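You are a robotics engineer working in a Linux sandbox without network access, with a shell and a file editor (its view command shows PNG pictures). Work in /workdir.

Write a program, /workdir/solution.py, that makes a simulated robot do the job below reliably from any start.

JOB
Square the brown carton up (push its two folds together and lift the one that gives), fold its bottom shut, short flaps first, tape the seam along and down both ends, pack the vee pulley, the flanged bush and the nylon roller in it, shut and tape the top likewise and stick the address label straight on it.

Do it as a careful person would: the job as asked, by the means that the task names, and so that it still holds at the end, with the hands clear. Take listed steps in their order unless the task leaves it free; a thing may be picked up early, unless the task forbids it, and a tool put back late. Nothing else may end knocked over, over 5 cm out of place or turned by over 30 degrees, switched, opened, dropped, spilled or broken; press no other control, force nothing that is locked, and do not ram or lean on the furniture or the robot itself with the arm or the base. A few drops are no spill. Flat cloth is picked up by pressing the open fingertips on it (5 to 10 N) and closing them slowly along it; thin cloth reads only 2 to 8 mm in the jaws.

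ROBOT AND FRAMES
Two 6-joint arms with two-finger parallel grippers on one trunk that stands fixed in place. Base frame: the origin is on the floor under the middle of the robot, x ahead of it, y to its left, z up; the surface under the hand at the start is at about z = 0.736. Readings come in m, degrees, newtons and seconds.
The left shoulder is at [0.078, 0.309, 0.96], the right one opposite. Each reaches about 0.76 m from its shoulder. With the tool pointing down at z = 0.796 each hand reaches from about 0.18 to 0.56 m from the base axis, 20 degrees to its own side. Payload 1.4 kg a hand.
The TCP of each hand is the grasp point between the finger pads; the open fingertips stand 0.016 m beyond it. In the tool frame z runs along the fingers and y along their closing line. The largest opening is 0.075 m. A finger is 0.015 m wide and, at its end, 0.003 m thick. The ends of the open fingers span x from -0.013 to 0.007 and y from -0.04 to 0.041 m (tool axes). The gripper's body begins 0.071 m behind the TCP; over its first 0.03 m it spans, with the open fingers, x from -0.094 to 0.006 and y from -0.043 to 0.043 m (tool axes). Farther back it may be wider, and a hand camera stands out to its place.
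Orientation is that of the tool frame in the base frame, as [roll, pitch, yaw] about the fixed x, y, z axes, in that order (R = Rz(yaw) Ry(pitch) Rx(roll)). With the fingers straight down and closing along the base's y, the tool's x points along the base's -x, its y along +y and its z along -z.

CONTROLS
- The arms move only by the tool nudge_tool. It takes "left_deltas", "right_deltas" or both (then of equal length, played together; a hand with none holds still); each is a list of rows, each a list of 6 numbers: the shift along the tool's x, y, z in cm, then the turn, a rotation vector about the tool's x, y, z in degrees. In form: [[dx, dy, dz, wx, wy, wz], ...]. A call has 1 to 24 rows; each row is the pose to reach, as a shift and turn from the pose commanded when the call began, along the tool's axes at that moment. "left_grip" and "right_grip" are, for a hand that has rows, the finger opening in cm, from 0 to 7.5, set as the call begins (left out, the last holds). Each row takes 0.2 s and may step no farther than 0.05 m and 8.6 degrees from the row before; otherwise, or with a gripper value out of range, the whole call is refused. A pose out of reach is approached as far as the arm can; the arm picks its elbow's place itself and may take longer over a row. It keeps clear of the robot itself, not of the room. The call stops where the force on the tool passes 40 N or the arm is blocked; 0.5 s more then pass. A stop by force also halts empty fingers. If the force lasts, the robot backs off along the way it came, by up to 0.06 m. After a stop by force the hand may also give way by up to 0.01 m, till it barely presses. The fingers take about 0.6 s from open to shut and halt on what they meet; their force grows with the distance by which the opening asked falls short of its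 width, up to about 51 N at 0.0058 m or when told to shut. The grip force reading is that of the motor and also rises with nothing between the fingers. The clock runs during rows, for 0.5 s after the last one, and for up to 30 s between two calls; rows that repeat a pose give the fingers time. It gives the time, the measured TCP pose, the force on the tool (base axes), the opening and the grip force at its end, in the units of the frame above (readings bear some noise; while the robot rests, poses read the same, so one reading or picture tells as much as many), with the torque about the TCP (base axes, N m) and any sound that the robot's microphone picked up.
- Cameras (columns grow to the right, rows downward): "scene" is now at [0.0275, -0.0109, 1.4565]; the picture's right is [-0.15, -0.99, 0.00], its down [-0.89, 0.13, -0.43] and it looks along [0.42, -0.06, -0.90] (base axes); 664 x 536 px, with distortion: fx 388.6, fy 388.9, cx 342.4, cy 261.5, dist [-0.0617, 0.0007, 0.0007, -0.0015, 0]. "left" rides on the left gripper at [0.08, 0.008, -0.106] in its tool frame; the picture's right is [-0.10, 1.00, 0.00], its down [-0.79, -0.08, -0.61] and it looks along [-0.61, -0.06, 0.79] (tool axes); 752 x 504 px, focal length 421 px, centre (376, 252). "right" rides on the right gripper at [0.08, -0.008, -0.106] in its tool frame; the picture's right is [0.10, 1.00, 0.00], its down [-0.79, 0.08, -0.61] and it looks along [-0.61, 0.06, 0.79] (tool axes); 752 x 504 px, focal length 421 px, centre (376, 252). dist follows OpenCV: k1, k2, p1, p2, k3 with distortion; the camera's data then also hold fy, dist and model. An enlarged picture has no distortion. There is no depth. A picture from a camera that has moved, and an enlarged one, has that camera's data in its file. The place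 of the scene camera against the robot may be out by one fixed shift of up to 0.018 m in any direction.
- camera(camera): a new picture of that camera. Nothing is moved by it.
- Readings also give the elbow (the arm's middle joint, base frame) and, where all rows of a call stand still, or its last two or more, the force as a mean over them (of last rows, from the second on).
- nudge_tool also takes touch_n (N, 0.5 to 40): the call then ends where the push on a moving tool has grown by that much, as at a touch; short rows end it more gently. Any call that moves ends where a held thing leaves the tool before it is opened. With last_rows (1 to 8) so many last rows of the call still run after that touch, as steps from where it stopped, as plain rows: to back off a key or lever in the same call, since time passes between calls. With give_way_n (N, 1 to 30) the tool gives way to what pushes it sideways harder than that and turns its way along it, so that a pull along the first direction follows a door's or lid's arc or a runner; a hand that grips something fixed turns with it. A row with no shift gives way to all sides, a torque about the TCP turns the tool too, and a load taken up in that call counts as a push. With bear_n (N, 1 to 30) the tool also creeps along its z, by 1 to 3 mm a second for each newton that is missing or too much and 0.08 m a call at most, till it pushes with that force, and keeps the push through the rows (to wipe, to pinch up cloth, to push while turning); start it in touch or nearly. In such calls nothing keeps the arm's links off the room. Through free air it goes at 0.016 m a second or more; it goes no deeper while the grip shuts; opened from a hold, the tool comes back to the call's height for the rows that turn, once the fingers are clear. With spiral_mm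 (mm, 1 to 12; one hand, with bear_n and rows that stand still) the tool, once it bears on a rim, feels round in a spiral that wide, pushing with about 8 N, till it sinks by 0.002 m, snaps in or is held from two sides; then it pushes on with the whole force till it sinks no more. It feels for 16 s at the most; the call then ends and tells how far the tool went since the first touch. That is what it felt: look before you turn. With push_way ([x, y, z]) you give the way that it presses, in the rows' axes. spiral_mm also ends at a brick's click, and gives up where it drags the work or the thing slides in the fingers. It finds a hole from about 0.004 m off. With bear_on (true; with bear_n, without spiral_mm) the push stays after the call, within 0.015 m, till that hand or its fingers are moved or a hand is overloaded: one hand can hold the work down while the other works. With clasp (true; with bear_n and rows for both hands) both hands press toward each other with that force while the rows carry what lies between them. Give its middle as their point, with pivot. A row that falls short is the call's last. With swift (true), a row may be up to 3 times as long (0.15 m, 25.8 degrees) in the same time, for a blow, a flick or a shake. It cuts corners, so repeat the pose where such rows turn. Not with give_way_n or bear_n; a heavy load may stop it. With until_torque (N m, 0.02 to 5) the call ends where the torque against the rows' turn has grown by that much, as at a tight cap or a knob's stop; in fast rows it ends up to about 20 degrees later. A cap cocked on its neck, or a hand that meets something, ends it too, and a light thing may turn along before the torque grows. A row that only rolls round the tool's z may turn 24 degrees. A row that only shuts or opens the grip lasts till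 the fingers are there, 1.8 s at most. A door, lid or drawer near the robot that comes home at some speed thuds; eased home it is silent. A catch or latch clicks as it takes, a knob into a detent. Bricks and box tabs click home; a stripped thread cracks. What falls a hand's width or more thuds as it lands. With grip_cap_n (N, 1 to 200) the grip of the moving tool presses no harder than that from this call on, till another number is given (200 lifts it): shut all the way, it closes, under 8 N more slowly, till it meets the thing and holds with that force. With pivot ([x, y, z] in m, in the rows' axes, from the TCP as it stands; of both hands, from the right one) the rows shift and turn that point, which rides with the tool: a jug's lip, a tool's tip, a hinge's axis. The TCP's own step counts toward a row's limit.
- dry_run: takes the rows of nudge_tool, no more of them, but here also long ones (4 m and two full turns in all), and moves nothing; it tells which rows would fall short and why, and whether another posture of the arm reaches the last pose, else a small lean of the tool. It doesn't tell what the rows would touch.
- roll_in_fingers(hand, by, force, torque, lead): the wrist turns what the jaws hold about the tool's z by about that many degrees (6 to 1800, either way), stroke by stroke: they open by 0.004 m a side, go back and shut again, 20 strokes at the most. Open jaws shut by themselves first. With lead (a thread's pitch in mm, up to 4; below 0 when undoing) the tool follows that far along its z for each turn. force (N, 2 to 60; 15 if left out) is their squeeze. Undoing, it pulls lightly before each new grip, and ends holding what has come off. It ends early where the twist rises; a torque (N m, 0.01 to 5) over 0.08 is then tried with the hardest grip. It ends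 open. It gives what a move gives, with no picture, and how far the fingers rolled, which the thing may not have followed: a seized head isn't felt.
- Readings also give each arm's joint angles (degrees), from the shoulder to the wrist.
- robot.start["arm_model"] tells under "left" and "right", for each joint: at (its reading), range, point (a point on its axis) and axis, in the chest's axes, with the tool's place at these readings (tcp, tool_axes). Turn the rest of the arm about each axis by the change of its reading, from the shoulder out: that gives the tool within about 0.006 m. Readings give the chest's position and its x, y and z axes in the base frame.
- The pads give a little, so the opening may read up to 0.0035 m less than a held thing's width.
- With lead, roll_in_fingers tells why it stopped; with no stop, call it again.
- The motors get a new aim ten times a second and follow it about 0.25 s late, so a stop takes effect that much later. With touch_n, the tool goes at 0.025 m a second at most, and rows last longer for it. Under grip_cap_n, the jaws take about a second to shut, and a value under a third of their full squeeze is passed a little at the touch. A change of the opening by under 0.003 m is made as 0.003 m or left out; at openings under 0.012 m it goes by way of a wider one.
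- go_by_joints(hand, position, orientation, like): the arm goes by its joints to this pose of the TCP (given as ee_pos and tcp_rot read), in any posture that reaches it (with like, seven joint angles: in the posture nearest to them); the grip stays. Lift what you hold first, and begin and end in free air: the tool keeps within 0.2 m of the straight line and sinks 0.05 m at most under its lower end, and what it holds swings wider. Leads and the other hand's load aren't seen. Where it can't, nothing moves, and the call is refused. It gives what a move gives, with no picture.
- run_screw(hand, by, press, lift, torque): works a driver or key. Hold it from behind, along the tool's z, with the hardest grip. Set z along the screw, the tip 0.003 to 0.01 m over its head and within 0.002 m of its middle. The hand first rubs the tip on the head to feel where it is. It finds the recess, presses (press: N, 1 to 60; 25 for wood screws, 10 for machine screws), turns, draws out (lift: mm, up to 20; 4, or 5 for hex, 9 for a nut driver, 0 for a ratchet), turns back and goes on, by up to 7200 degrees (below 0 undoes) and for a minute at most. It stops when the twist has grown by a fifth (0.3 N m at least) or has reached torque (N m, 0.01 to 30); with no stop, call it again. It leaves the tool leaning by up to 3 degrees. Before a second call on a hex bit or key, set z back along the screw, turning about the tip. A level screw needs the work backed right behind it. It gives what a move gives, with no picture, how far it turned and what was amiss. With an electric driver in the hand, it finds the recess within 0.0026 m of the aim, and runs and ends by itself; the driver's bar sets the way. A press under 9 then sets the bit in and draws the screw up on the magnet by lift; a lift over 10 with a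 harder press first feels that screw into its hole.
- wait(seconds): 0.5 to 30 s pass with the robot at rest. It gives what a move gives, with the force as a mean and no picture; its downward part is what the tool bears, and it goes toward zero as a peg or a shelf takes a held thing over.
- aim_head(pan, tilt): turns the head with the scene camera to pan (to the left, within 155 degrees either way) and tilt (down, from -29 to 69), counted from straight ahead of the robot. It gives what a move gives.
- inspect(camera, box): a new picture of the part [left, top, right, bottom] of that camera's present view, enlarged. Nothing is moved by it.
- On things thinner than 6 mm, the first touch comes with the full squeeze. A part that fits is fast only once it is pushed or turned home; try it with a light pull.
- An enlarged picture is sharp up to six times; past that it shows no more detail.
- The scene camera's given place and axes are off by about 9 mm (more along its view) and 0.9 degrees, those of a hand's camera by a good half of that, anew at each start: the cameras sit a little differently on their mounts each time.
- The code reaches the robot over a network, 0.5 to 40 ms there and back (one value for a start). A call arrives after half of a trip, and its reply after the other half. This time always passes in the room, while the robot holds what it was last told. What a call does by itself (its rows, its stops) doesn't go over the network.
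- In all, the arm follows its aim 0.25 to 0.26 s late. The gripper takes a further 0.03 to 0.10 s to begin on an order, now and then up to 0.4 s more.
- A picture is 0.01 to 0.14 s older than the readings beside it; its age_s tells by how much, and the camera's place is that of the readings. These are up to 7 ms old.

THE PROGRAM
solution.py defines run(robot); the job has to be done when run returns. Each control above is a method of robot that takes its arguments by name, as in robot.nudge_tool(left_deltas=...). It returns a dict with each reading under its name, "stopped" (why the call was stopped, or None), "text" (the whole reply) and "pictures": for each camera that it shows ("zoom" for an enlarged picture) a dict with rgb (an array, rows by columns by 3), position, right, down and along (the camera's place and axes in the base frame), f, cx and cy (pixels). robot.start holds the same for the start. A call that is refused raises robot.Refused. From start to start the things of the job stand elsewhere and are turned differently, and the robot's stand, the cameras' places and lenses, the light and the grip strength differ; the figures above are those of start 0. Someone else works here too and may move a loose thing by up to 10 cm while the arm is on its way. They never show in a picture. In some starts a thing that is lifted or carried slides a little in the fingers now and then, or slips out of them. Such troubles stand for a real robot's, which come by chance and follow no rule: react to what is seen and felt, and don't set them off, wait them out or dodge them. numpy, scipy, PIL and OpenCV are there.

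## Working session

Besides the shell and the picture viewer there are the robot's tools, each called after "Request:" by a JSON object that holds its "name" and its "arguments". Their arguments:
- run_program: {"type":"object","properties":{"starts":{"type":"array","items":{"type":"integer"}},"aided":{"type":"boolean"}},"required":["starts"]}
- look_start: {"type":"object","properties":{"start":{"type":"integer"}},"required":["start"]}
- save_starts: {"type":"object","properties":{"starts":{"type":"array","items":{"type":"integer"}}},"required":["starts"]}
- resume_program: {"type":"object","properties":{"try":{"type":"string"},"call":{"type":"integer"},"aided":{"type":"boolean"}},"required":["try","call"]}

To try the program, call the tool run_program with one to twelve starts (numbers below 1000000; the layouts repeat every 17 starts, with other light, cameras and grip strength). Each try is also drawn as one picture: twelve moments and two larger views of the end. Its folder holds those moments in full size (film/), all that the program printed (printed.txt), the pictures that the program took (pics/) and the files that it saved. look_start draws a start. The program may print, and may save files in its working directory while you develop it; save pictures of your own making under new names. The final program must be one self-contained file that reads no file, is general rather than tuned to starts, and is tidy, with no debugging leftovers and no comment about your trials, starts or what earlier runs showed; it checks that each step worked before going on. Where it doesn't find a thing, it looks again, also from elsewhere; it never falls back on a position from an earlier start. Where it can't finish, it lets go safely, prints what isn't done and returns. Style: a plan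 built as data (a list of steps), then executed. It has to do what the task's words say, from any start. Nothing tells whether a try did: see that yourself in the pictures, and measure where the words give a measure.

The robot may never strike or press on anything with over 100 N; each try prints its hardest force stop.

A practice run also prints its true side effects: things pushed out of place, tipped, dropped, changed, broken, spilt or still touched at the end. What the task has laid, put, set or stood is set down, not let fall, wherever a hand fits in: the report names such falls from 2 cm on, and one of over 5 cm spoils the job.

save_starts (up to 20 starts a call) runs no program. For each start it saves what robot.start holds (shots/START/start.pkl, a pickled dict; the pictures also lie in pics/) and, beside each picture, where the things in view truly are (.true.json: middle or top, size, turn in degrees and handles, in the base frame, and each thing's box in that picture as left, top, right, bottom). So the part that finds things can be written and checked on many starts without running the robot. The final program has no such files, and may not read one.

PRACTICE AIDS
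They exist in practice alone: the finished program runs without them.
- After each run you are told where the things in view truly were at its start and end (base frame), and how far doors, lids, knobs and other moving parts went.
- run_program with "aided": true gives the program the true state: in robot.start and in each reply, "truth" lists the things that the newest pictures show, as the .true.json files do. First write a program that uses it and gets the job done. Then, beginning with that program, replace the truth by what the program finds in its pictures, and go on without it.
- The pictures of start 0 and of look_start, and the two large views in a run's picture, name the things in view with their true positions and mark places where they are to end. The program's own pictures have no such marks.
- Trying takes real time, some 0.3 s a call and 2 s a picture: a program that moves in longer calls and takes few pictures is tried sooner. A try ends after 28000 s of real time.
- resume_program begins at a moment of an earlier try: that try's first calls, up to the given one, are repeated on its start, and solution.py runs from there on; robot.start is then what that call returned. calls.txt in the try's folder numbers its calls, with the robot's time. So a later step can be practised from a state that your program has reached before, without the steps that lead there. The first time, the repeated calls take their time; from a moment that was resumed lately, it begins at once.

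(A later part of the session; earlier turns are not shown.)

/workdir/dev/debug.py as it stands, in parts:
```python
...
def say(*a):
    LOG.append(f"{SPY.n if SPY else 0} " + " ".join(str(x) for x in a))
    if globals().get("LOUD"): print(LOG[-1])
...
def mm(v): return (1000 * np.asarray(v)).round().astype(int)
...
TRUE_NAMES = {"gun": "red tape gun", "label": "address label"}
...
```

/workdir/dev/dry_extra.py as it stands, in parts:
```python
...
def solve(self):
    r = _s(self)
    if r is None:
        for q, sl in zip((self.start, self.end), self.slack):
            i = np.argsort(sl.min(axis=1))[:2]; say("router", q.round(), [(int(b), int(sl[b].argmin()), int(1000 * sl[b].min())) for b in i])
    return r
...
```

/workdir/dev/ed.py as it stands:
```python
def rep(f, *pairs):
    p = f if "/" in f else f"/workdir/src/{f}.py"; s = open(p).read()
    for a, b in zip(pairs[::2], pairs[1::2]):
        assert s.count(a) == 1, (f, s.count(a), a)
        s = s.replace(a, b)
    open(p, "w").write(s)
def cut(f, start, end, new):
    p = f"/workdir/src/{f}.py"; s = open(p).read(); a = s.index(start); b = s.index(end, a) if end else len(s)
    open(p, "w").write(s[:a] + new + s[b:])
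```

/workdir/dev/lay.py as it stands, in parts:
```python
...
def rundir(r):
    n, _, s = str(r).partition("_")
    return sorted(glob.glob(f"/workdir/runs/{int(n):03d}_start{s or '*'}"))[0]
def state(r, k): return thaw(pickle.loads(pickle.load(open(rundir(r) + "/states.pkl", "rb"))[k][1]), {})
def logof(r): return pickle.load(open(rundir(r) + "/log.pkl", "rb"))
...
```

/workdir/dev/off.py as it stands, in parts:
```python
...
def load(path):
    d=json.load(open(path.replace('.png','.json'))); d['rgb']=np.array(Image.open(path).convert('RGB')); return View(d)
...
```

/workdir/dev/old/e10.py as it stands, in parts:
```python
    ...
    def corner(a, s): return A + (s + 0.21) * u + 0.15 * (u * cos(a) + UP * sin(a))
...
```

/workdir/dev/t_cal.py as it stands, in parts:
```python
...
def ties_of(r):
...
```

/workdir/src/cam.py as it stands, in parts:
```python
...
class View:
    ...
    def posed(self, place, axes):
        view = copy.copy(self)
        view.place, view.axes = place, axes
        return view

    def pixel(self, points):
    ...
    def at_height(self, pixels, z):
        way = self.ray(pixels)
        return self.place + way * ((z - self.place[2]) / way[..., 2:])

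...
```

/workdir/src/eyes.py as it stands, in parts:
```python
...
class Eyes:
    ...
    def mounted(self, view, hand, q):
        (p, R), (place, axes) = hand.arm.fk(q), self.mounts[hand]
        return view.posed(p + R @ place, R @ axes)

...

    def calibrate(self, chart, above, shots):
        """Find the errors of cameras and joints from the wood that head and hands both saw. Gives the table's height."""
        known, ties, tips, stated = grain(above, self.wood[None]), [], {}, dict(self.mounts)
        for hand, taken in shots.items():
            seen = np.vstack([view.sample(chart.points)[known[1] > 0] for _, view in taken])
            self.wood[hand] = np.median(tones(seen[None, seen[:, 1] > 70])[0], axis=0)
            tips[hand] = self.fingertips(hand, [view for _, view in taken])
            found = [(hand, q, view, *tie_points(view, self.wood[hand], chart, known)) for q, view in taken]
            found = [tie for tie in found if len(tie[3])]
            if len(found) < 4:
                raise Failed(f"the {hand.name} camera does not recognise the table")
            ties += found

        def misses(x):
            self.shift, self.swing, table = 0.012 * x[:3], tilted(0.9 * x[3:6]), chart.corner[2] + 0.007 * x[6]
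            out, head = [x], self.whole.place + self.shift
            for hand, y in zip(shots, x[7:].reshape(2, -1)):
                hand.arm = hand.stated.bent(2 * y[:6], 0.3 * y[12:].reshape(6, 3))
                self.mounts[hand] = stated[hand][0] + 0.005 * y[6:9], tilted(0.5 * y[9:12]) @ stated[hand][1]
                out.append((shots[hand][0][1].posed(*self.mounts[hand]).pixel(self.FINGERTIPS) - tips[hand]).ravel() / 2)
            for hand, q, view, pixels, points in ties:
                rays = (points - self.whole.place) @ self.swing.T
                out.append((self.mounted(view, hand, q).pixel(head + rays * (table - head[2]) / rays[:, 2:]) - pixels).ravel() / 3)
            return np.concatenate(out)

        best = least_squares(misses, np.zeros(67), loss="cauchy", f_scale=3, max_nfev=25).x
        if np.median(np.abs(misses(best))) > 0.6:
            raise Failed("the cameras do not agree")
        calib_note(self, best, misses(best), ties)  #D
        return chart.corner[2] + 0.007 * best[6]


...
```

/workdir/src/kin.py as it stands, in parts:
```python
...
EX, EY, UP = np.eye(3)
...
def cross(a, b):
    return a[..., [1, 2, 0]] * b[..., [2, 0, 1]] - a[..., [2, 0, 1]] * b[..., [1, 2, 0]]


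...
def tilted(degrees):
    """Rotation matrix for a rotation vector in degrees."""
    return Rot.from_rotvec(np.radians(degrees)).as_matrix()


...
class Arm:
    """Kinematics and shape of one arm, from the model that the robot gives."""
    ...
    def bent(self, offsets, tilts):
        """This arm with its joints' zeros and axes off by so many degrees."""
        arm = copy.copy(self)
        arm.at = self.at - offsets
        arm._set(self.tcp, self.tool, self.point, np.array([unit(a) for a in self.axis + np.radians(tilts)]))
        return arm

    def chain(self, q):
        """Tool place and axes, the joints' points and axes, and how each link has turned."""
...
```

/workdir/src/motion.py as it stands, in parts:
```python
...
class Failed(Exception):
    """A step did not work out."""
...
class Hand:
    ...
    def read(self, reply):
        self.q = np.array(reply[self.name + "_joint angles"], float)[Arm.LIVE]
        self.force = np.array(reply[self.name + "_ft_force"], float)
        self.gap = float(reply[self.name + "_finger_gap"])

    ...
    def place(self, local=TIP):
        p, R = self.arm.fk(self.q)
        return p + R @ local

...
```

```bash
cd /workdir && cat > dev/t_cal2.py <<'EOF'
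exec(open('/workdir/dev/t_cal.py').read().split("def fitcal")[0])
def lastdir(r,n,hand):
    L=[(k,np.array(x[hand.name+'_joint angles'])[Arm.LIVE]) for k,name,kw,x in logof(r) if k<n and name in('nudge_tool','wait')]
    q=L[-1][1]; d=np.zeros(6)
    for k,p in L[::-1]:
        m=(d==0)&(np.abs(q-p)>2); d[m]=np.sign(q-p)[m]
    return d
def fitcal(r,extra='',show=False):
    job,ties,tips,truth=ties_of(r); self=job.eyes; stated=dict(self.mounts); hands=job.rig.hands
    ns=[t[2] for t in pickle.load(open(f'/tmp/ties_{r}.pkl','rb'))[0]]; dirs=[lastdir(r,n,t[0]) for n,t in zip(ns,ties)]
    def torque(h,q):
        p,R,points,axes,_=h.stated.chain(q); t=np.zeros(6)
        for i,(at,m) in {1:((points[1]+points[2])/2,1.3),2:((points[2]+points[3])/2,1.0),3:(points[4],0.5),5:(p+R@[-0.03,0,-0.11],0.9)}.items():
            t[:i+1]+=(cross(axes,at-points)@(-9.8*m*UP))[:i+1]
        return t
    tq=[torque(h,q) for h,q,*_ in ties]; scale=np.array([1,6,5,1.5,0.7,0.2]); SIG=0.3
    W=[]
    for hand,q,view,pixels,points in ties:
        P=self.mounted(view,hand,q).at_height(pixels,0.74)
        J=np.array([(self.mounted(view,hand,q+SIG*e).pixel(P)-pixels).ravel()/3 for e in np.eye(6)]).T
        W.append((J,np.linalg.solve(J.T@J+np.eye(6),J.T)))
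    def misses(x,parts=False):
        self.shift,self.swing,table=0.012*x[:3],tilted(0.9*x[3:6]),0.74+0.007*x[6]
        out,head=[x],self.whole.place+self.shift; E={}; Z=[]
        for hand,y in zip(hands,x[9:].reshape(2,-1)):
            hand.arm=hand.stated.bent(2*y[:6],0.3*y[12:30].reshape(6,3)*('T' not in extra)); E[hand]=y[30:]
            self.mounts[hand]=stated[hand][0]+0.005*y[6:9],tilted(0.5*y[9:12])@stated[hand][1]
            v=[t[2] for t in ties if t[0] is hand][0]
            out.append((v.posed(*self.mounts[hand]).pixel(self.FINGERTIPS)-tips[hand.name]).ravel()/2)
        for (hand,q,view,pixels,points),t,d,(J,w) in zip(ties,tq,dirs,W):
            e=E[hand]; rays=(points-self.whole.place)@self.swing.T
            qq=q+('g' in extra)*e[:6]*t/scale+('m' in extra)*e[6:12]*0.3*d+('b' in extra)*e[12:18]*np.tanh(t/scale*20)*0.5
            px=self.mounted(view,hand,qq).pixel(head+rays*(table-head[2])/rays[:,2:])
            m=(px-pixels).ravel()/3; z=w@m; Z.append(z); out.append(m-J@z)
        return (out,np.array(Z)) if parts else np.concatenate(out+Z)
    s=least_squares(misses,np.zeros(105),loss='cauchy',f_scale=3,max_nfev=25); x=s.x; P,Z=misses(x,True)
    print(r,f'{extra:6s} cost {s.cost:.0f} med {np.median(np.abs(np.concatenate(P[3:]))):.2f} max {np.abs(x).max():.1f}@{np.abs(x).argmax()} table {mm(0.74+0.007*x[6]-truth)} z',(SIG*Z.std(0)).round(2))
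    if show:
        print(' head',x[:7].round(1))
        for y in x[9:].reshape(2,-1): print(' off',2*y[:6].round(1),'mount',y[6:12].round(1),'tilt',np.abs(y[12:30]).max().round(1),*[(k,y[a:a+6].round(1)) for k,a in (('g',30),('m',36),('b',42)) if k in extra])
    if show>1:
        for z,d,t,tie in zip(Z,dirs,tq,ties): print('  ',(-SIG*z).round(1),d.astype(int),(t/scale).round(1),tie[1].round())
if __name__=='__main__':
    for r in sys.argv[1].split(','):
        for e in sys.argv[2].split(','): fitcal(r,e,len(sys.argv)-3)
EOF
(python3 dev/t_cal2.py 80_11 T v v > /tmp/a.txt &  python3 dev/t_cal2.py 80_11 ,Tg,Tm,Tb v > /tmp/b.txt; wait); cat /tmp/a.txt /tmp/b.txt
```

```text
80_11 T      cost 61 med 0.09 max 2.6@60 table 6 z [0.28 0.12 0.2  0.24 0.22 0.1 ]
 head [-2.   0.1  2.  -0.1  0.9 -1.5 -0.1]
 off [-0.4 -0.4  0.   3.6 -0.4 -0.6] mount [-0.7 -2.1 -0.8  0.5 -0.   0. ] tilt 0.0
 off [-1.2  0.2 -0.8  5.2 -1.8  2.2] mount [-1.3 -1.1  0.6 -0.6 -0.3  0.7] tilt 0.0
   [-0.  -0.2 -0.3 -0.1 -0.5  0. ] [-1 -1  1 -1 -1  1] [ 0.   0.5  1.   0.3  0.7 -0.4] [-30. -15. 140.  40.  30.  65.]
   [-0.  -0.1 -0.3 -0.3 -0.1  0. ] [ 1  1 -1  1  1 -1] [ 0.   1.7  1.   0.1 -0.  -0. ] [ 10.  40.  65.  75.  80. -85.]
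   [-0.2 -0.  -0.  -0.   0.2 -0. ] [ 1  1 -1 -1 -1  1] [ 0.   1.9  1.   0.2  0.7 -0. ] [20. 54. 65. 54. 25. 95.]
   [ 0.5  0.2  0.3  0.3 -0.  -0. ] [ 1  1 -1  1  1  1] [ 0.   2.   1.   0.2  0.7 -0. ] [25. 65. 35. 75. 35. 95.]
   [-0.1 -0.  -0.1 -0.1  0.1  0.1] [ 1 -1  1 -1  1  1] [ 0.   1.6  1.   0.3  0.1 -0.1] [ 30.  36.  75.  61. 100. 100.]
   [ 0.6  0.1  0.3  0.4 -0.2  0. ] [ 1  1 -1  1 -1 -1] [ 0.   2.1  1.1  0.5  0.2 -0.3] [50. 64. 26. 65. 85. 95.]
   [-0.1  0.   0.1  0.1  0.1 -0.2] [ 1 -1  1 -1  1 -1] [ 0.   1.   1.   0.7 -0.4  0.4] [ 65.  10. 130.   1. 120. -90.]
   [-0.3 -0.1  0.   0.1  0.3  0.1] [ 1 -1  1  1  1 -1] [ 0.   0.9  0.7  0.1 -0.7 -0.1] [  75.   10.  135.   36.  155. -104.]
   [-0.2  0.3  0.1 -0.1 -0.  -0. ] [ 1  1 -1  1 -1  1] [ 0.   2.   1.   0.3 -0.7  0.2] [ 75.  64.  41.  65. 145. -85.]
   [ 0.2  0.  -0.1 -0.  -0.4  0.1] [ 0  1 -1  1 -1 -1] [ 0.   1.7  1.   0.1 -0.1  0. ] [-50.  40.  70.  70.  85. -95.]
   [ 0.1  0.1 -0.  -0.1 -0.3  0.2] [ 1  1 -1 -1  1  1] [ 0.   1.7  1.   0.3  0.2 -0.1] [-40.  40.  70.  60.  90.  80.]
   [ 0.1 -0.  -0.2 -0.2  0.  -0.1] [ 1 -1  1  1 -1  1] [ 0.   1.2  0.8 -0.1  0.7  0.3] [-20.  25. 105.  70.  25.  96.]
   [-0.  -0.   0.   0.  -0.1  0.1] [ 1  1 -1 -1  1 -1] [ 0.   1.9  1.   0.2 -0.7  0.1] [  0.  55.  60.  60. 155. -90.]
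   [-0.2 -0.  -0.  -0.   0.2 -0. ] [ 1 -1  1 -1 -1  1] [ 0.   1.   0.9  0.6  0.4 -0.3] [  5.  11. 130.   6.  60. 100.]
   [ 0.6  0.1  0.6  0.7  0.  -0.2] [ 1  1 -1  1 -1 -1] [ 0.   2.   1.   0.2  0.5 -0.3] [15. 64. 31. 74. 55. 36.]
   [-0.1 -0.  -0.1 -0.1  0.1 -0.1] [ 1 -1  1 -1  1 -1] [ 0.   1.4  0.9  0.3 -0.7  0. ] [  20.   30.  110.   26.  160. -104.]
   [-0.3  0.2 -0.  -0.1  0.3 -0.1] [ 1  1 -1  1 -1  1] [ 0.   1.8  1.   0.3 -0.2  0.1] [  50.   44.   57.   69.   95. -100.]
   [-0.2 -0.  -0.  -0.   0.2  0.1] [ 1 -1  1  1  1  1] [ 0.   0.5  0.9 -0.1 -0.5  0.4] [ 70. -10. 130.  71. 135. -16.]
80_11        cost 55 med 0.08 max 2.6@60 table 6 z [0.24 0.1  0.18 0.22 0.15 0.09]
 head [-2.1  0.   2.  -0.   0.8 -1.5 -0.1]
 off [-0.4 -0.4 -0.   3.8 -0.6 -0.4] mount [-0.6 -2.1 -0.8  0.6 -0.3  0.2] tilt 1.2
 off [-1.2  0.2 -1.   5.2 -1.8  2.2] mount [-1.3 -1.1  0.7 -0.7 -0.7  0.6] tilt 1.1
80_11 Tg     cost 57 med 0.08 max 2.6@60 table 8 z [0.28 0.09 0.17 0.22 0.2  0.09]
 head [-1.9  0.   2.1 -0.1  0.9 -1.5  0.2]
 off [-0.2 -1.2  0.   3.6 -0.4 -0.4] mount [-0.6 -2.1 -0.7  0.4 -0.6  0.1] tilt 0.0 ('g', array([-0. ,  0.4, -0.3,  0.9, -0.7, -0.5]))
 off [-1.2  0.  -1.   5.2 -1.8  2.2] mount [-1.3 -1.1  0.5 -0.6 -0.3  0.7] tilt 0.0 ('g', array([-0. ,  0. ,  0.2,  0.3, -0.1,  0.2]))
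80_11 Tm     cost 59 med 0.09 max 2.4@60 table 6 z [0.27 0.09 0.18 0.22 0.21 0.1 ]
 head [-2.   0.1  2.  -0.1  0.9 -1.5 -0.1]
 off [-0.4 -0.6  0.2  3.6 -0.4 -0.6] mount [-0.7 -2.1 -0.8  0.4 -0.1  0. ] tilt 0.0 ('m', array([ 0.1,  0.3, -0.1,  0.4,  0.5,  0.1]))
 off [-1.   0.2 -0.6  4.8 -1.8  2.2] mount [-1.3 -1.1  0.5 -0.6 -0.3  0.8] tilt 0.0 ('m', array([-0.3, -0.2, -0.6,  0.3, -0.1,  0.1]))
80_11 Tb     cost 58 med 0.08 max 2.5@60 table 7 z [0.27 0.12 0.19 0.22 0.2  0.09]
 head [-1.9  0.1  2.  -0.   1.  -1.6 -0. ]
 off [-0.2 -0.2 -0.   3.6 -0.4 -0.6] mount [-0.6 -2.1 -0.6  0.4 -1.   0.1] tilt 0.0 ('b', array([-0. , -0. , -0. ,  0.4, -1.1, -0.1]))
 off [-1.2  0.2 -0.8  5.  -1.8  2.2] mount [-1.3 -1.   0.5 -0.5 -0.3  0.8] tilt 0.0 ('b', array([ 0. ,  0. , -0.1,  0.5, -0.1,  0.1]))
```

```bash
cd /workdir && python3 - <<'EOF'
s=open('dev/t_cal2.py').read()
s=s.replace("    if show:\n","""    old=state(r,2); n2=pickle.load(open(rundir(r)+'/states.pkl','rb'))[2][0]; T={t['name']:t for n,_,_,x in logof(r) if n<=n2 for t in x.get('truth') or []}
    eo,en=[],[]
    for name,h in (('vee pulley',0.025),('nylon roller',0.03),('label',0.075),('gun',0.05)):
        p=old.things[name].foot+h*UP; t=np.array(T[TRUE_NAMES.get(name,name)]['centre']); eo.append((p-t)[:2])
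        ray=self.swing@old.eyes.swing.T@(p-self.whole.place-old.eyes.shift); head=self.whole.place+self.shift
        en.append((head+ray*(0.74+0.007*x[6]+h-head[2])/ray[2]-t)[:2])
    print('      old',mm(old.table-truth),*mm(eo),' new',mm(0.74+0.007*x[6]-truth),*mm(en))
    if show:
""",1).replace("np.zeros(105)","np.zeros(105 if set(extra)&set('gmb') else 69)").replace("qq=q+(","qq=q if not len(e) else q+(")
open('dev/t_cal2.py','w').write(s)
EOF
(python3 dev/t_cal2.py 80_0,55_1,64_2,64_3,64_4,64_5,64_6,79_7,79_8 x > /tmp/a.txt 2>&1 &  python3 dev/t_cal2.py 68_9,68_10,79_11,80_11,79_12,78_13,78_14,78_15,78_16 x > /tmp/b.txt 2>&1; wait); cat /tmp/a.txt /tmp/b.txt
```

```text
80_0 x      cost 25 med 0.06 max 1.9@42 table -2 z [0.07 0.13 0.08 0.07 0.14 0.08]
Traceback (most recent call last):
  File "/workdir/dev/t_cal2.py", line 52, in <module>
    for e in sys.argv[2].split(','): fitcal(r,e,len(sys.argv)-3)
                                     ~~~~~~^^^^^^^^^^^^^^^^^^^^^
  File "/workdir/dev/t_cal2.py", line 38, in fitcal
    old=state(r,2); n2=pickle.load(open(rundir(r)+'/states.pkl','rb'))[2][0]; T={t['name']:t for n,_,_,x in logof(r) if n<=n2 for t in x.get('truth') or []}
  File "<string>", line 17, in state
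KeyError: 2
68_9 x      cost 37 med 0.06 max 2.4@14 table 2 z [0.1  0.08 0.1  0.09 0.11 0.06]
      old 1 [-7  2] [-6  2] [-6  3] [-4  3]  new 2 [-8  1] [-8  0] [-8  1] [-7  2]
68_10 x      cost 30 med 0.06 max 1.9@42 table 3 z [0.11 0.09 0.16 0.16 0.13 0.09]
      old 3 [-9 -5] [-9 -4] [-7 -4] [-8 -7]  new 3 [-12  -5] [-10  -4] [-10  -5] [-11  -4]
79_11 x      cost 53 med 0.08 max 2.7@42 table 7 z [0.23 0.1  0.19 0.22 0.17 0.09]
      old 23 [-18  -5] [-18  -5] [-19  -6] [-12  -3]  new 7 [-14   0] [-14   1] [-14   0] [-10  -1]
80_11 x      cost 55 med 0.08 max 2.6@42 table 6 z [0.24 0.1  0.18 0.22 0.15 0.09]
      old 14 [-25 -11] [-25 -11] [-172  -89] [-5 -1]  new 6 [-24 -12] [-23 -12] [-170  -90] [-10   0]
79_12 x      cost 40 med 0.07 max 2.3@51 table 0 z [0.12 0.09 0.12 0.13 0.13 0.09]
      old -2 [-1 -5] [-4 -8] [-3 -6] [-10 -10]  new 0 [-1 -5] [-3 -7] [-2 -6] [-8 -7]
78_13 x      cost 25 med 0.07 max 1.6@14 table 2 z [0.07 0.07 0.1  0.11 0.1  0.05]
      old 3 [-10   0] [-9  1] [-10   1] [-2 -1]  new 2 [-9  0] [-9  1] [-9  0] [-1  1]
78_14 x      cost 25 med 0.06 max 1.8@15 table 1 z [0.1  0.07 0.1  0.1  0.11 0.07]
      old 1 [-2 -2] [-3 -6] [ 0 -3] [ -5 -12]  new 1 [-2 -3] [-5 -6] [-1 -5] [-7 -8]
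78_15 x      cost 54 med 0.07 max 2.6@42 table 5 z [0.21 0.1  0.22 0.22 0.17 0.14]
      old 2 [-11   4] [-10   5] [-10   3] [-7 -5]  new 5 [-13   2] [-11   3] [-13   0] [-16  -1]
78_16 x      cost 45 med 0.08 max 2.4@12 table 6 z [0.12 0.12 0.17 0.21 0.14 0.13]
      old 7 [-9  6] [-14   6] [-11  11] [ 4 11]  new 6 [-9  5] [-13   5] [-11   8] [2 9]
```

```bash
cd /workdir && python3 - <<'EOF'
s=open('dev/t_cal2.py').read()
s=s.replace("    print('      old'","""    n=[int(l.split()[0]) for l in open(rundir(r)+'/say.txt') if ' touch ' in l]
    if n:
        X=[x_ for k,_,_,x_ in logof(r) if k==n[0]][0]; hh=[]
        for j,tb in ((old,old.table),(job,0.74+0.007*x[6])):
            for h in j.rig.hands: h.read(X); hh.append(h.place()[2]-tb)
        print('      TOUCH old',mm(hh[:2]),'new',mm(hh[2:]))
    if 0: print('      old'""",1)
open('dev/t_cal2.py','w').write(s)
EOF
(python3 dev/t_cal2.py 64_0,55_1,64_2,64_3,64_4,64_5,64_6,79_7,79_8 x > /tmp/a.txt 2>&1 &  python3 dev/t_cal2.py 68_9,68_10,79_11,79_12,78_13,78_14,78_15,78_16 x > /tmp/b.txt 2>&1; wait); cat /tmp/a.txt /tmp/b.txt | cut -c1-75
```

```text
64_0 x      cost 25 med 0.07 max 2.0@21 table -2 z [0.08 0.12 0.07 0.07 0.1
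55_1 x      cost 21 med 0.06 max 2.3@14 table -3 z [0.09 0.07 0.07 0.08 0.0
64_2 x      cost 44 med 0.07 max 2.3@44 table 5 z [0.12 0.12 0.2  0.18 0.18
64_3 x      cost 31 med 0.07 max 2.2@42 table 3 z [0.11 0.09 0.12 0.17 0.1 
64_4 x      cost 25 med 0.06 max 1.8@51 table -2 z [0.09 0.12 0.08 0.08 0.1
64_5 x      cost 37 med 0.08 max 2.1@5 table 3 z [0.14 0.13 0.16 0.14 0.13 
64_6 x      cost 34 med 0.06 max 2.1@5 table 1 z [0.15 0.11 0.14 0.16 0.13 
79_7 x      cost 24 med 0.06 max 1.9@42 table -2 z [0.09 0.1  0.07 0.08 0.0
      TOUCH old [2 0] new [2 2]
79_8 x      cost 41 med 0.08 max 1.9@44 table 5 z [0.08 0.12 0.2  0.18 0.19
      TOUCH old [0 0] new [ 1 -1]
68_9 x      cost 37 med 0.06 max 2.4@14 table 2 z [0.1  0.08 0.1  0.09 0.11
      TOUCH old [ 0 -1] new [ 1 -3]
68_10 x      cost 30 med 0.06 max 1.9@42 table 3 z [0.11 0.09 0.16 0.16 0.1
      TOUCH old [0 1] new [0 0]
79_11 x      cost 53 med 0.08 max 2.7@42 table 7 z [0.23 0.1  0.19 0.22 0.1
      TOUCH old [-4 -3] new [0 0]
79_12 x      cost 40 med 0.07 max 2.3@51 table 0 z [0.12 0.09 0.12 0.13 0.1
      TOUCH old [1 1] new [2 3]
78_13 x      cost 25 med 0.07 max 1.6@14 table 2 z [0.07 0.07 0.1  0.11 0.1
      TOUCH old [1 1] new [2 1]
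78_14 x      cost 25 med 0.06 max 1.8@15 table 1 z [0.1  0.07 0.1  0.1  0.1
      TOUCH old [1 2] new [1 1]
78_15 x      cost 54 med 0.07 max 2.6@42 table 5 z [0.21 0.1  0.22 0.22 0.1
      TOUCH old [1 3] new [1 1]
78_16 x      cost 45 med 0.08 max 2.4@12 table 6 z [0.12 0.12 0.17 0.21 0.1
      TOUCH old [-1  0] new [0 0]
```

```bash
cd /workdir && cat > /tmp/e6.py <<'EOF'
exec(open('/workdir/dev/ed.py').read())
rep('eyes', '''    def calibrate(self, chart''', '''    def weights(self, height, hand, q, view, pixels):
        """A matrix for the misses in a hand's picture, which plays down what a little play in the joints explains."""
        points = self.mounted(view, hand, q).at_height(pixels, height)
        play = np.array([(self.mounted(view, hand, q + 0.3 * joint).pixel(points) - pixels).ravel() / 3 for joint in np.eye(6)])
        explained = np.linalg.solve(play @ play.T + np.eye(6), play)
        return np.vstack([np.eye(pixels.size) - play.T @ explained, explained]) / 3

    def calibrate(self, chart''', '''            ties += found

''', '''            ties += [(*tie, self.weights(chart.corner[2], *tie[:4])) for tie in found]

''', '''            for hand, q, view, pixels, points in ties:
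''', '''            for hand, q, view, pixels, points, weights in ties:
''', '''out.append((self.mounted(view, hand, q).pixel(head + rays * (table - head[2]) / rays[:, 2:]) - pixels).ravel() / 3)''',
'''out.append(weights @ (self.mounted(view, hand, q).pixel(head + rays * (table - head[2]) / rays[:, 2:]) - pixels).ravel())''',
'> 0.6:\n            raise Failed("the cameras', '> 0.3:\n            raise Failed("the cameras')
EOF
python3 /tmp/e6.py; python3 dev/build.py BLIND=1 UNTIL=3
```

```text
(no output)
```

Request:
{"name": "run_program", "arguments": {"starts": [0,11], "aided": true}}

```text
start 0: the program ran to its end; ended at 402 s after 224 calls; force stops 0; side effects: none; picture: runs/081_start0/film.png
truly, at the start (base frame, m): brown carton middle [0.361, -0.171, 0.738], turned -105.0 degrees; vee pulley middle [0.318, 0.02, 0.75], turned -1.0 degrees; brown carton inside top [0.32, -0.159, 0.814], turned -105.0 degrees; flanged bush middle [0.392, 0.043, 0.751], turned -118.0 degrees; nylon roller middle [0.286, 0.132, 0.752], turned 162.0 degrees; address label middle [0.454, 0.148, 0.811], turned -85.0 degrees; brown carton left bottom flap middle [0.289, -0.12, 0.744], turned to 0.0 degrees (shut 90.0, open 0.0); brown carton front bottom flap middle [0.278, -0.148, 0.738], turned to 0.0 degrees (shut 90.0, open 0.0); brown carton left wall middle [0.369, -0.142, 0.744], turned to 2.0 degrees (shut 90.0, open 0.0); top nut middle [0.36, 0.481, 0.743], turned 87.0 degrees; brown carton back bottom flap middle [0.238, -0.292, 0.747], turned to 0.0 degrees (shut 90.0, open 0.0); brown carton back wall middle [0.321, -0.315, 0.747], turned to 178.0 degrees (shut 90.0, open 0.0); die spring middle [0.463, 0.437, 0.761], turned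 -93.0 degrees; brown carton left top flap middle [0.448, -0.164, 0.744], turned to 0.0 degrees (shut 90.0, open 0.0); brown carton front top flap middle [0.444, -0.194, 0.738], turned to 0.0 degrees (shut 90.0, open 0.0); brown carton back top flap middle [0.404, -0.338, 0.747], turned to 0.0 degrees (shut 90.0, open 0.0)
truly, at the end (base frame, m): brown carton middle [0.361, -0.171, 0.738], turned -105.0 degrees; vee pulley middle [0.44, 0.273, 0.75], turned 41.0 degrees; brown carton inside top [0.32, -0.159, 0.814], turned -105.0 degrees; flanged bush middle [0.316, 0.176, 0.751], turned -145.0 degrees; nylon roller middle [0.337, 0.274, 0.752], turned -107.0 degrees; address label middle [0.454, 0.148, 0.811], turned -85.0 degrees; red tape gun middle [0.387, -0.553, 0.765], turned 0.0 degrees; brown carton back wall middle [0.321, -0.315, 0.747], turned to 178.0 degrees (shut 90.0, open 0.0); brown carton back bottom flap middle [0.238, -0.292, 0.747], turned to 0.0 degrees (shut 90.0, open 0.0); brown carton back top flap middle [0.404, -0.338, 0.747], turned to 0.0 degrees (shut 90.0, open 0.0); label feeder middle [0.487, 0.151, 0.773], turned -85.0 degrees
truly, parts that move: brown carton left bottom flap turns from 90 (shut) to 0 (open) degrees: 0 at the start, 0 to 0 on the way, 0 at the end; brown carton front bottom flap turns from 90 (shut) to 0 (open) degrees: 0 at the start, 0 to 0 on the way, 0 at the end; brown carton left wall turns from 90 (shut) to 0 (open) degrees: 2 at the start, 2 to 2 on the way, 2 at the end; brown carton back bottom flap turns from 90 (shut) to 0 (open) degrees: 0 at the start, 0 to 0 on the way, 0 at the end; brown carton back wall turns from 90 (shut) to 0 (open) degrees: 178 at the start, 178 to 178 on the way,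 178 at the end; brown carton left top flap turns from 90 (shut) to 0 (open) degrees: 0 at the start, 0 to 0 on the way, 0 at the end; brown carton front top flap turns from 90 (shut) to 0 (open) degrees: 0 at the start, 0 to 0 on the way, 0 at the end; brown carton back top flap turns from 90 (shut) to 0 (open) degrees: 0 at the start, 0 to 0 on the way, 0 at the end

start 11: the program ran to its end; ended at 356 s after 206 calls; force stops 0; side effects: none; picture: runs/081_start11/film.png
truly, at the start (base frame, m): brown carton middle [0.49, -0.152, 0.734], turned -104.0 degrees; vee pulley middle [0.536, 0.012, 0.747], turned -84.0 degrees; brown carton inside top [0.45, -0.142, 0.811], turned -104.0 degrees; flanged bush middle [0.382, 0.175, 0.748], turned -149.0 degrees; nylon roller middle [0.461, 0.062, 0.749], turned 162.0 degrees; address label middle [0.643, 0.116, 0.808], turned -96.0 degrees; brown carton back bottom flap middle [0.371, -0.277, 0.743], turned to 0.0 degrees (shut 90.0, open 0.0); brown carton front bottom flap middle [0.407, -0.132, 0.734], turned to 0.0 degrees (shut 90.0, open 0.0); brown carton left bottom flap middle [0.417, -0.103, 0.741], turned to 0.0 degrees (shut 90.0, open 0.0); brown carton back wall middle [0.455, -0.298, 0.743], turned to 178.0 degrees (shut 90.0, open 0.0); brown carton left wall middle [0.498, -0.123, 0.741], turned to 2.0 degrees (shut 90.0, open 0.0); brown carton back top flap middle [0.539, -0.318, 0.743], turned to 0.0 degrees (shut 90.0, open 0.0); brown carton front top flap middle [0.574, -0.172, 0.734], turned to 0.0 degrees (shut 90.0, open 0.0); brown carton left top flap middle [0.578, -0.142, 0.741], turned to 0.0 degrees (shut 90.0, open 0.0); top nut middle [0.468, 0.51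, 0.74], turned 90.0 degrees; die spring middle [0.573, 0.47, 0.758], turned -90.0 degrees
truly, at the end (base frame, m): brown carton middle [0.49, -0.152, 0.734], turned -104.0 degrees; vee pulley middle [0.473, 0.297, 0.747], turned -33.0 degrees; brown carton inside top [0.45, -0.142, 0.811], turned -104.0 degrees; flanged bush middle [0.382, 0.175, 0.748], turned -149.0 degrees; nylon roller middle [0.375, 0.298, 0.749], turned -146.0 degrees; address label middle [0.643, 0.116, 0.808], turned -96.0 degrees; brown carton back bottom flap middle [0.371, -0.277, 0.743], turned to 0.0 degrees (shut 90.0, open 0.0); red tape gun middle [0.53, -0.519, 0.762], turned 6.0 degrees; brown carton back wall middle [0.455, -0.298, 0.743], turned to 178.0 degrees (shut 90.0, open 0.0); brown carton back top flap middle [0.539, -0.318, 0.743], turned to 0.0 degrees (shut 90.0, open 0.0)
truly, parts that move: brown carton back bottom flap turns from 90 (shut) to 0 (open) degrees: 0 at the start, 0 to 0 on the way, 0 at the end; brown carton front bottom flap turns from 90 (shut) to 0 (open) degrees: 0 at the start, 0 to 0 on the way, 0 at the end; brown carton left bottom flap turns from 90 (shut) to 0 (open) degrees: 0 at the start, 0 to 0 on the way, 0 at the end; brown carton back wall turns from 90 (shut) to 0 (open) degrees: 178 at the start, 178 to 178 on the way, 178 at the end; brown carton left wall turns from 90 (shut) to 0 (open) degrees: 2 at the start, 2 to 2 on the way, 2 at the end; brown carton back top flap turns from 90 (shut) to 0 (open) degrees: 0 at the start, 0 to 0 on the way, 0 at the end; brown carton front top flap turns from 90 (shut) to 0 (open) degrees: 0 at the start, 0 to 0 on the way, 0 at the end; brown carton left top flap turns from 90 (shut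) to 0 (open) degrees: 0 at the start, 0 to 0 on the way, 0 at the end
```

```bash
cd /workdir && cut -c1-150 runs/081_start0/say.txt | head -40; cut -c1-150 runs/081_start11/say.txt | head -40
```

```text
2 == 0 learn where cameras and fingers are t=0
9 see leaflet a=1.00 s=0.95 [ 0.553 -0.16   0.74 ] -1
75 calib ties 17 med 0.07 tips [ 0.3  0.3 -0.3 -0.   0.4 -0.2 -0.6  0.2] max 2.0 table err -2
75 == 1 find the things t=117
77 see leaflet a=1.00 s=0.99 [ 0.571 -0.177  0.734] -1
82 see carton a=0.00 s=0.00 [ 0.35  -0.239  0.74 ] az=-105 nz=90 th=2 [0 0 0 0] err [ 9  3 -3] 0.9 th 0 fl [0 0 0 0]
87 see carton a=0.99 s=0.82 [ 0.347 -0.241  0.74 ] az=-105 nz=90 th=2 [0 0 0 0] err [ 7  2 -3] 0.6 th 0 fl [0 0 0 0]
107 see gun a=0.93 s=0.92 [ 0.404 -0.548  0.734] 0 err [17  5] 0.4
112 see label a=0.95 s=0.97 [0.457 0.151 0.734] 6 err [3 3] 0.6
132 see gun a=0.93 s=0.91 [ 0.404 -0.548  0.734] 0 err [17  5] 0.3
137 see label a=0.95 s=0.97 [0.457 0.152 0.734] 6 err [3 4] 0.6
142 see vee pulley a=0.96 s=0.63 [0.323 0.023 0.734] 0 err [5 3] 0.0
147 see flanged bush a=0.69 s=0.00 [0.392 0.045 0.734] 0 err [0 2] 0.0
152 see nylon roller a=0.98 s=0.75 [0.29  0.134 0.734] 0 err [4 2] 0.0
154 places [ 0.42 -0.2   0.74] [ 0.404 -0.11   0.857] az=-45 nz=0 th=90 [0 0 0 0]
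154 == 2 make room for the carton t=279
157 see nylon roller a=0.98 s=0.74 [0.289 0.134 0.734] 0 err [3 2] 0.0
159 aside nylon roller left 30 [0.34  0.28  0.734]
162 see nylon roller a=0.98 s=0.35 [0.289 0.135 0.734] 0 err [3 3] 0.0
164 gap 0.0431
167 nylon roller [0.336, 0.274, 0.752] tilt 1 [-497   10  143]
168 nylon roller [0.337, 0.274, 0.752] tilt 0 [-497   10  142]
174 see nylon roller a=0.98 s=0.62 [0.337 0.276 0.734] 0 err [0 2] 0.0
179 see vee pulley a=0.97 s=0.62 [0.322 0.023 0.734] 0 err [4 3] 0.0
181 aside vee pulley left 30 [0.44  0.28  0.734]
185 see vee pulley a=0.93 s=0.42 [0.322 0.025 0.734] 0 err [4 5] 0.0
187 gap 0.0532
190 vee pulley [0.436, 0.273, 0.752] tilt 3 [-522    9   47]
191 vee pulley [0.44, 0.273, 0.75] tilt 0 [-523    7   43]
197 see vee pulley a=0.97 s=0.63 [0.439 0.276 0.734] 0 err [-1  3] -0.0
202 see flanged bush a=0.69 s=0.00 [0.391 0.046 0.734] 0 err [-1  3] 0.0
204 aside flanged bush left 30 [0.32  0.18  0.734]
208 see flanged bush a=0.89 s=0.00 [0.399 0.047 0.734] 0 err [7 4] 0.0
210 gap 0.0314
213 flanged bush [0.316, 0.176, 0.751] tilt 1 [-397    9  135]
214 flanged bush [0.316, 0.176, 0.751] tilt 0 [-397    9  135]
220 see flanged bush a=0.80 s=0.00 [0.32  0.178 0.734] 0 err [4 2] -0.0
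222 == 3 push the carton's folds together and lift one t=399
2 == 0 learn where cameras and fingers are t=0
9 see leaflet a=1.00 s=0.77 [ 0.819 -0.282  0.74 ] 1
75 calib ties 18 med 0.08 tips [ 0.4  0.4 -0.8  0.4  0.5  1.1 -0.3  0.6] max 2.8 table err 6
75 == 1 find the things t=117
77 see leaflet a=0.96 s=0.82 [ 0.795 -0.298  0.739] -1
82 see carton a=1.00 s=0.89 [ 0.461 -0.228  0.746] az=-102 nz=90 th=2 [0 0 0 0] err [-12  -4   7] 1.9 th 0 fl [0 0 0 0]
99 see gun a=0.98 s=0.60 [ 0.52  -0.521  0.739] 2 err [-10  -2] -3.5
104 see label a=0.95 s=0.97 [0.618 0.115 0.739] -7 err [-25  -1] -1.2
121 see gun a=0.98 s=0.62 [ 0.52  -0.521  0.739] 3 err [-10  -2] -3.2
126 see label a=0.95 s=0.97 [0.617 0.115 0.739] -8 err [-26  -1] -1.5
131 see vee pulley a=0.94 s=0.61 [0.514 0.012 0.739] 0 err [-22   0] -0.0
136 see flanged bush a=0.83 s=-0.00 [0.364 0.174 0.739] 0 err [-18  -1] -0.0
141 see nylon roller a=0.99 s=0.68 [0.44  0.061 0.739] 0 err [-21  -1] 0.0
143 places [ 0.41  -0.17   0.746] [ 0.451 -0.065  0.862] az=-38 nz=0 th=90 [0 0 0 0]
143 == 2 make room for the carton t=253
146 see flanged bush a=0.83 s=0.00 [0.364 0.174 0.739] 0 err [-18  -1] -0.0
151 see nylon roller a=0.98 s=0.69 [0.441 0.062 0.739] 0 err [-20   0] 0.0
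153 aside nylon roller left 30 [0.36  0.3   0.739]
156 see nylon roller a=0.98 s=0.37 [0.445 0.066 0.739] 0 err [-16   4] 0.0
158 gap 0.043
161 nylon roller [0.375, 0.298, 0.749] tilt 0 [-484    7  219]
162 nylon roller [0.375, 0.298, 0.749] tilt 0 [-484    7  219]
168 see nylon roller a=0.98 s=0.70 [0.357 0.295 0.739] 0 err [-18  -3] -0.0
173 see vee pulley a=0.95 s=0.59 [0.514 0.012 0.739] 0 err [-22   0] -0.0
175 aside vee pulley left 30 [0.46  0.3   0.739]
179 see vee pulley a=0.95 s=0.44 [0.521 0.014 0.739] 0 err [-15   2] -0.0
181 gap 0.053
184 vee pulley [0.473, 0.297, 0.747] tilt 0 [-507    6  124]
185 vee pulley [0.473, 0.297, 0.747] tilt 0 [-507    6  124]
191 see vee pulley a=0.73 s=0.98 [0.357 0.296 0.739] 0 err [-116   -1] 0.0
193 see vee pulley a=0.73 s=0.98 [0.357 0.296 0.739] 0 err [-116   -1] 0.0
195 see vee pulley a=0.00 s=0.00 [ 0.78  -0.14   0.739] 0 err [ 307 -437] 0.0
201 see vee pulley a=0.99 s=0.75 [0.459 0.297 0.739] 0 err [-14   0] 0.0
204 == 3 push the carton's folds together and lift one t=353
```

```bash
cd /workdir && python3 dev/build.py
```

```text
(no output)
```

Request:
{"name": "run_program", "arguments": {"starts": [7,8,11,13], "aided": true}}

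```text
start 7: the program ran to its end; ended at 1292 s after 634 calls; force stops 0; side effects: none; picture: runs/082_start7/film.png
truly, at the start (base frame, m): vee pulley middle [0.346, 0.145, 0.746], turned -86.0 degrees; brown carton inside top [0.512, -0.147, 0.811], turned -127.0 degrees; flanged bush middle [0.533, 0.226, 0.747], turned 23.0 degrees; nylon roller middle [0.35, 0.004, 0.748], turned 23.0 degrees; address label middle [0.595, 0.102, 0.807], turned -92.0 degrees; brown carton back bottom flap middle [0.387, -0.241, 0.743], turned to 0.0 degrees (shut 90.0, open 0.0); top nut middle [0.434, 0.527, 0.739], turned 88.0 degrees; brown carton front bottom flap middle [0.477, -0.121, 0.734], turned to 0.0 degrees (shut 90.0, open 0.0); brown carton left bottom flap middle [0.498, -0.099, 0.741], turned to 0.0 degrees (shut 90.0, open 0.0); brown carton back wall middle [0.457, -0.292, 0.743], turned to 178.0 degrees (shut 90.0, open 0.0); die spring middle [0.538, 0.484, 0.757], turned -92.0 degrees; strip guide middle [0.414, 0.683, 0.738], turned -86.0 degrees; brown carton left wall middle [0.564, -0.148, 0.741], turned to 2.0 degrees (shut 90.0, open 0.0); backing plate middle [0.532, 0.604, 0.742], turned -95.0 degrees; brown carton back top flap middle [0.526, -0.344, 0.743], turned to 0.0 degrees (shut 90.0, open 0.0); headed punch middle [0.63, 0.546, 0.77], turned -92.0 degrees
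truly, at the end (base frame, m): brown carton middle [0.382, -0.137, 0.782], turned 138.0 degrees; nylon roller middle [0.393, -0.053, 0.755], turned 9.0 degrees; address label middle [0.459, -0.05, 0.832], turned -134.0 degrees; red tape gun middle [0.479, -0.564, 0.761], turned 7.0 degrees
truly, parts that move: brown carton back bottom flap turns from 90 (shut) to 0 (open) degrees: 0 at the start, -19.7 to 90.4 on the way, 90 at the end; brown carton front bottom flap turns from 90 (shut) to 0 (open) degrees: 0 at the start, -0.6 to 90.5 on the way, 90 at the end; brown carton left bottom flap turns from 90 (shut) to 0 (open) degrees: 0 at the start, -4.1 to 158.8 on the way, 89.7 at the end; brown carton back wall turns from 90 (shut) to 0 (open) degrees: 178 at the start, 45 to 178 on the way, 92.4 at the end; brown carton left wall turns from 90 (shut) to 0 (open) degrees: 2 at the start, 2 to 135 on the way, 87.6 at the end; brown carton back top flap turns from 90 (shut) to 0 (open) degrees: 0 at the start, -1 to 90.3 on the way, 90.3 at the end; brown carton left top flap turns from 90 (shut) to 0 (open) degrees: 0 at the start, -0.7 to 139.8 on the way, 90 at the end; brown carton right bottom flap turns from 90 (shut) to 0 (open) degrees: -0 at the start, -1.4 to 156.5 on the way, 89.7 at the end

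start 8: the program ran to its end; ended at 1362 s after 664 calls; force stops 0; side effects: none; picture: runs/082_start8/film.png
truly, at the start (base frame, m): brown carton middle [0.426, -0.151, 0.747], turned -70.0 degrees; vee pulley middle [0.6, -0.032, 0.759], turned -5.0 degrees; brown carton inside top [0.386, -0.166, 0.824], turned -70.0 degrees; flanged bush middle [0.339, 0.172, 0.76], turned -66.0 degrees; nylon roller middle [0.383, 0.05, 0.761], turned 35.0 degrees; address label middle [0.515, 0.105, 0.82], turned -89.0 degrees; brown carton left bottom flap middle [0.338, -0.151, 0.754], turned to 0.0 degrees (shut 90.0, open 0.0); brown carton front bottom flap middle [0.344, -0.181, 0.747], turned to 0.0 degrees (shut 90.0, open 0.0); brown carton left wall middle [0.415, -0.123, 0.754], turned to 2.0 degrees (shut 90.0, open 0.0); top nut middle [0.38, 0.518, 0.752], turned 89.0 degrees; brown carton back bottom flap middle [0.395, -0.322, 0.756], turned to 0.0 degrees (shut 90.0, open 0.0); brown carton back wall middle [0.476, -0.292, 0.756], turned to 178.0 degrees (shut 90.0, open 0.0); brown carton left top flap middle [0.493, -0.095, 0.754], turned to 0.0 degrees (shut 90.0, open 0.0); brown carton front top flap middle [0.507, -0.122, 0.747], turned to 0.0 degrees (shut 90.0, open 0.0); die spring middle [0.485, 0.476, 0.77], turned -91.0 degrees; brown carton back top flap middle [0.558, -0.263, 0.756], turned to 0.0 degrees (shut 90.0, open 0.0)
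truly, at the end (base frame, m): brown carton middle [0.369, -0.146, 0.795], turned 131.0 degrees; nylon roller middle [0.391, -0.059, 0.768], turned 79.0 degrees; address label middle [0.451, -0.072, 0.845], turned -140.0 degrees; red tape gun middle [0.436, -0.493, 0.774], turned 13.0 degrees
truly, parts that move: brown carton left bottom flap turns from 90 (shut) to 0 (open) degrees: 0 at the start, -7.8 to 157.6 on the way, 89.7 at the end; brown carton front bottom flap turns from 90 (shut) to 0 (open) degrees: 0 at the start, -0.6 to 90.5 on the way, 90 at the end; brown carton left wall turns from 90 (shut) to 0 (open) degrees: 2 at the start, 2 to 135 on the way, 87.5 at the end; brown carton back bottom flap turns from 90 (shut) to 0 (open) degrees: 0 at the start, -13.3 to 90.4 on the way, 90 at the end; brown carton back wall turns from 90 (shut) to 0 (open) degrees: 178 at the start, 45 to 178 on the way, 92.5 at the end; brown carton left top flap turns from 90 (shut) to 0 (open) degrees: 0 at the start, -1.5 to 139.8 on the way, 90 at the end; brown carton front top flap turns from 90 (shut) to 0 (open) degrees: 0 at the start, -0.6 to 90.3 on the way, 90.2 at the end; brown carton back top flap turns from 90 (shut) to 0 (open) degrees: 0 at the start, -0.9 to 90.3 on the way, 90.3 at the end

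start 11: the program ran to its end; ended at 838 s after 430 calls; force stops 0; side effects: none; picture: runs/082_start11/film.png
truly, at the start (base frame, m): brown carton middle [0.49, -0.152, 0.734], turned -104.0 degrees; vee pulley middle [0.536, 0.012, 0.747], turned -84.0 degrees; brown carton inside top [0.45, -0.142, 0.811], turned -104.0 degrees; flanged bush middle [0.382, 0.175, 0.748], turned -149.0 degrees; nylon roller middle [0.461, 0.062, 0.749], turned 162.0 degrees; address label middle [0.643, 0.116, 0.808], turned -96.0 degrees; brown carton back bottom flap middle [0.371, -0.277, 0.743], turned to 0.0 degrees (shut 90.0, open 0.0); brown carton front bottom flap middle [0.407, -0.132, 0.734], turned to 0.0 degrees (shut 90.0, open 0.0); brown carton left bottom flap middle [0.417, -0.103, 0.741], turned to 0.0 degrees (shut 90.0, open 0.0); brown carton back wall middle [0.455, -0.298, 0.743], turned to 178.0 degrees (shut 90.0, open 0.0); brown carton left wall middle [0.498, -0.123, 0.741], turned to 2.0 degrees (shut 90.0, open 0.0); brown carton back top flap middle [0.539, -0.318, 0.743], turned to 0.0 degrees (shut 90.0, open 0.0); brown carton front top flap middle [0.574, -0.172, 0.734], turned to 0.0 degrees (shut 90.0, open 0.0); brown carton left top flap middle [0.578, -0.142, 0.741], turned to 0.0 degrees (shut 90.0, open 0.0); top nut middle [0.468, 0.51, 0.74], turned 90.0 degrees; die spring middle [0.573, 0.47, 0.758], turned -90.0 degrees
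truly, at the end (base frame, m): brown carton middle [0.42, -0.127, 0.782], turned 144.0 degrees; vee pulley middle [0.47, 0.297, 0.747], turned -33.0 degrees; brown carton inside top [0.465, -0.065, 0.74], turned 144.0 degrees; flanged bush middle [0.382, 0.175, 0.748], turned -149.0 degrees; address label middle [0.643, 0.116, 0.808], turned -96.0 degrees; red tape gun middle [0.484, -0.507, 0.762], turned 47.0 degrees
truly, parts that move: brown carton back bottom flap turns from 90 (shut) to 0 (open) degrees: 0 at the start, -17.5 to 90.6 on the way, 90.5 at the end; brown carton front bottom flap turns from 90 (shut) to 0 (open) degrees: 0 at the start, -0.7 to 90.8 on the way, 90.6 at the end; brown carton left bottom flap turns from 90 (shut) to 0 (open) degrees: 0 at the start, -4.1 to 159.1 on the way, 95.9 at the end; brown carton back wall turns from 90 (shut) to 0 (open) degrees: 178 at the start, 45 to 178 on the way, 90.9 at the end; brown carton left wall turns from 90 (shut) to 0 (open) degrees: 2 at the start, 2 to 135 on the way, 89.1 at the end; brown carton back top flap turns from 90 (shut) to 0 (open) degrees: 0 at the start, -0.8 to 3.2 on the way, -0 at the end; brown carton front top flap turns from 90 (shut) to 0 (open) degrees: 0 at the start, -0.7 to 3.8 on the way, 1 at the end; brown carton left top flap turns from 90 (shut) to 0 (open) degrees: 0 at the start, -1.2 to 0 on the way, -0.4 at the end
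Could not open the top wide: an arm fell short.

start 13: the program ran to its end; ended at 1349 s after 662 calls; force stops 0; side effects: none; picture: runs/082_start13/film.png
truly, at the start (base frame, m): brown carton middle [0.385, -0.176, 0.742], turned -78.0 degrees; vee pulley middle [0.522, 0.014, 0.754], turned -162.0 degrees; brown carton inside top [0.344, -0.185, 0.819], turned -78.0 degrees; flanged bush middle [0.355, 0.097, 0.755], turned 72.0 degrees; nylon roller middle [0.602, 0.048, 0.756], turned -131.0 degrees; address label middle [0.466, 0.186, 0.815], turned -70.0 degrees; brown carton back wall middle [0.418, -0.322, 0.751], turned to 178.0 degrees (shut 90.0, open 0.0); brown carton left wall middle [0.379, -0.146, 0.748], turned to 2.0 degrees (shut 90.0, open 0.0); brown carton front bottom flap middle [0.301, -0.194, 0.742], turned to 0.0 degrees (shut 90.0, open 0.0); brown carton left bottom flap middle [0.298, -0.164, 0.748], turned to 0.0 degrees (shut 90.0, open 0.0); brown carton back bottom flap middle [0.333, -0.341, 0.751], turned to 0.0 degrees (shut 90.0, open 0.0); brown carton front top flap middle [0.47, -0.157, 0.742], turned to 0.0 degrees (shut 90.0, open 0.0); brown carton left top flap middle [0.459, -0.129, 0.748], turned to 0.0 degrees (shut 90.0, open 0.0); brown carton back top flap middle [0.502, -0.304, 0.751], turned to 0.0 degrees (shut 90.0, open 0.0); label feeder middle [0.497, 0.198, 0.778], turned -70.0 degrees; red tape gun middle [0.513, -0.578, 0.769], turned 17.0 degrees
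truly, at the end (base frame, m): brown carton middle [0.4, -0.137, 0.79], turned 137.0 degrees; vee pulley middle [0.498, -0.128, 0.761], turned -150.0 degrees; nylon roller middle [0.415, -0.053, 0.763], turned -168.0 degrees; address label middle [0.474, -0.055, 0.84], turned -133.0 degrees; label feeder middle [0.497, 0.197, 0.778], turned -70.0 degrees; red tape gun middle [0.513, -0.579, 0.769], turned 16.0 degrees
truly, parts that move: brown carton back wall turns from 90 (shut) to 0 (open) degrees: 178 at the start, 45 to 178 on the way, 91.8 at the end; brown carton left wall turns from 90 (shut) to 0 (open) degrees: 2 at the start, 2 to 135 on the way, 88.2 at the end; brown carton front bottom flap turns from 90 (shut) to 0 (open) degrees: 0 at the start, -0.8 to 90.6 on the way, 90 at the end; brown carton left bottom flap turns from 90 (shut) to 0 (open) degrees: 0 at the start, -5.5 to 158.8 on the way, 89.7 at the end; brown carton back bottom flap turns from 90 (shut) to 0 (open) degrees: 0 at the start, -19.7 to 90.5 on the way, 90 at the end; brown carton front top flap turns from 90 (shut) to 0 (open) degrees: 0 at the start, -1.4 to 90.3 on the way, 90.2 at the end; brown carton left top flap turns from 90 (shut) to 0 (open) degrees: 0 at the start, -0.8 to 139.8 on the way, 90 at the end; brown carton back top flap turns from 90 (shut) to 0 (open) degrees: 0 at the start, 0 to 90.3 on the way, 90.3 at the end
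```

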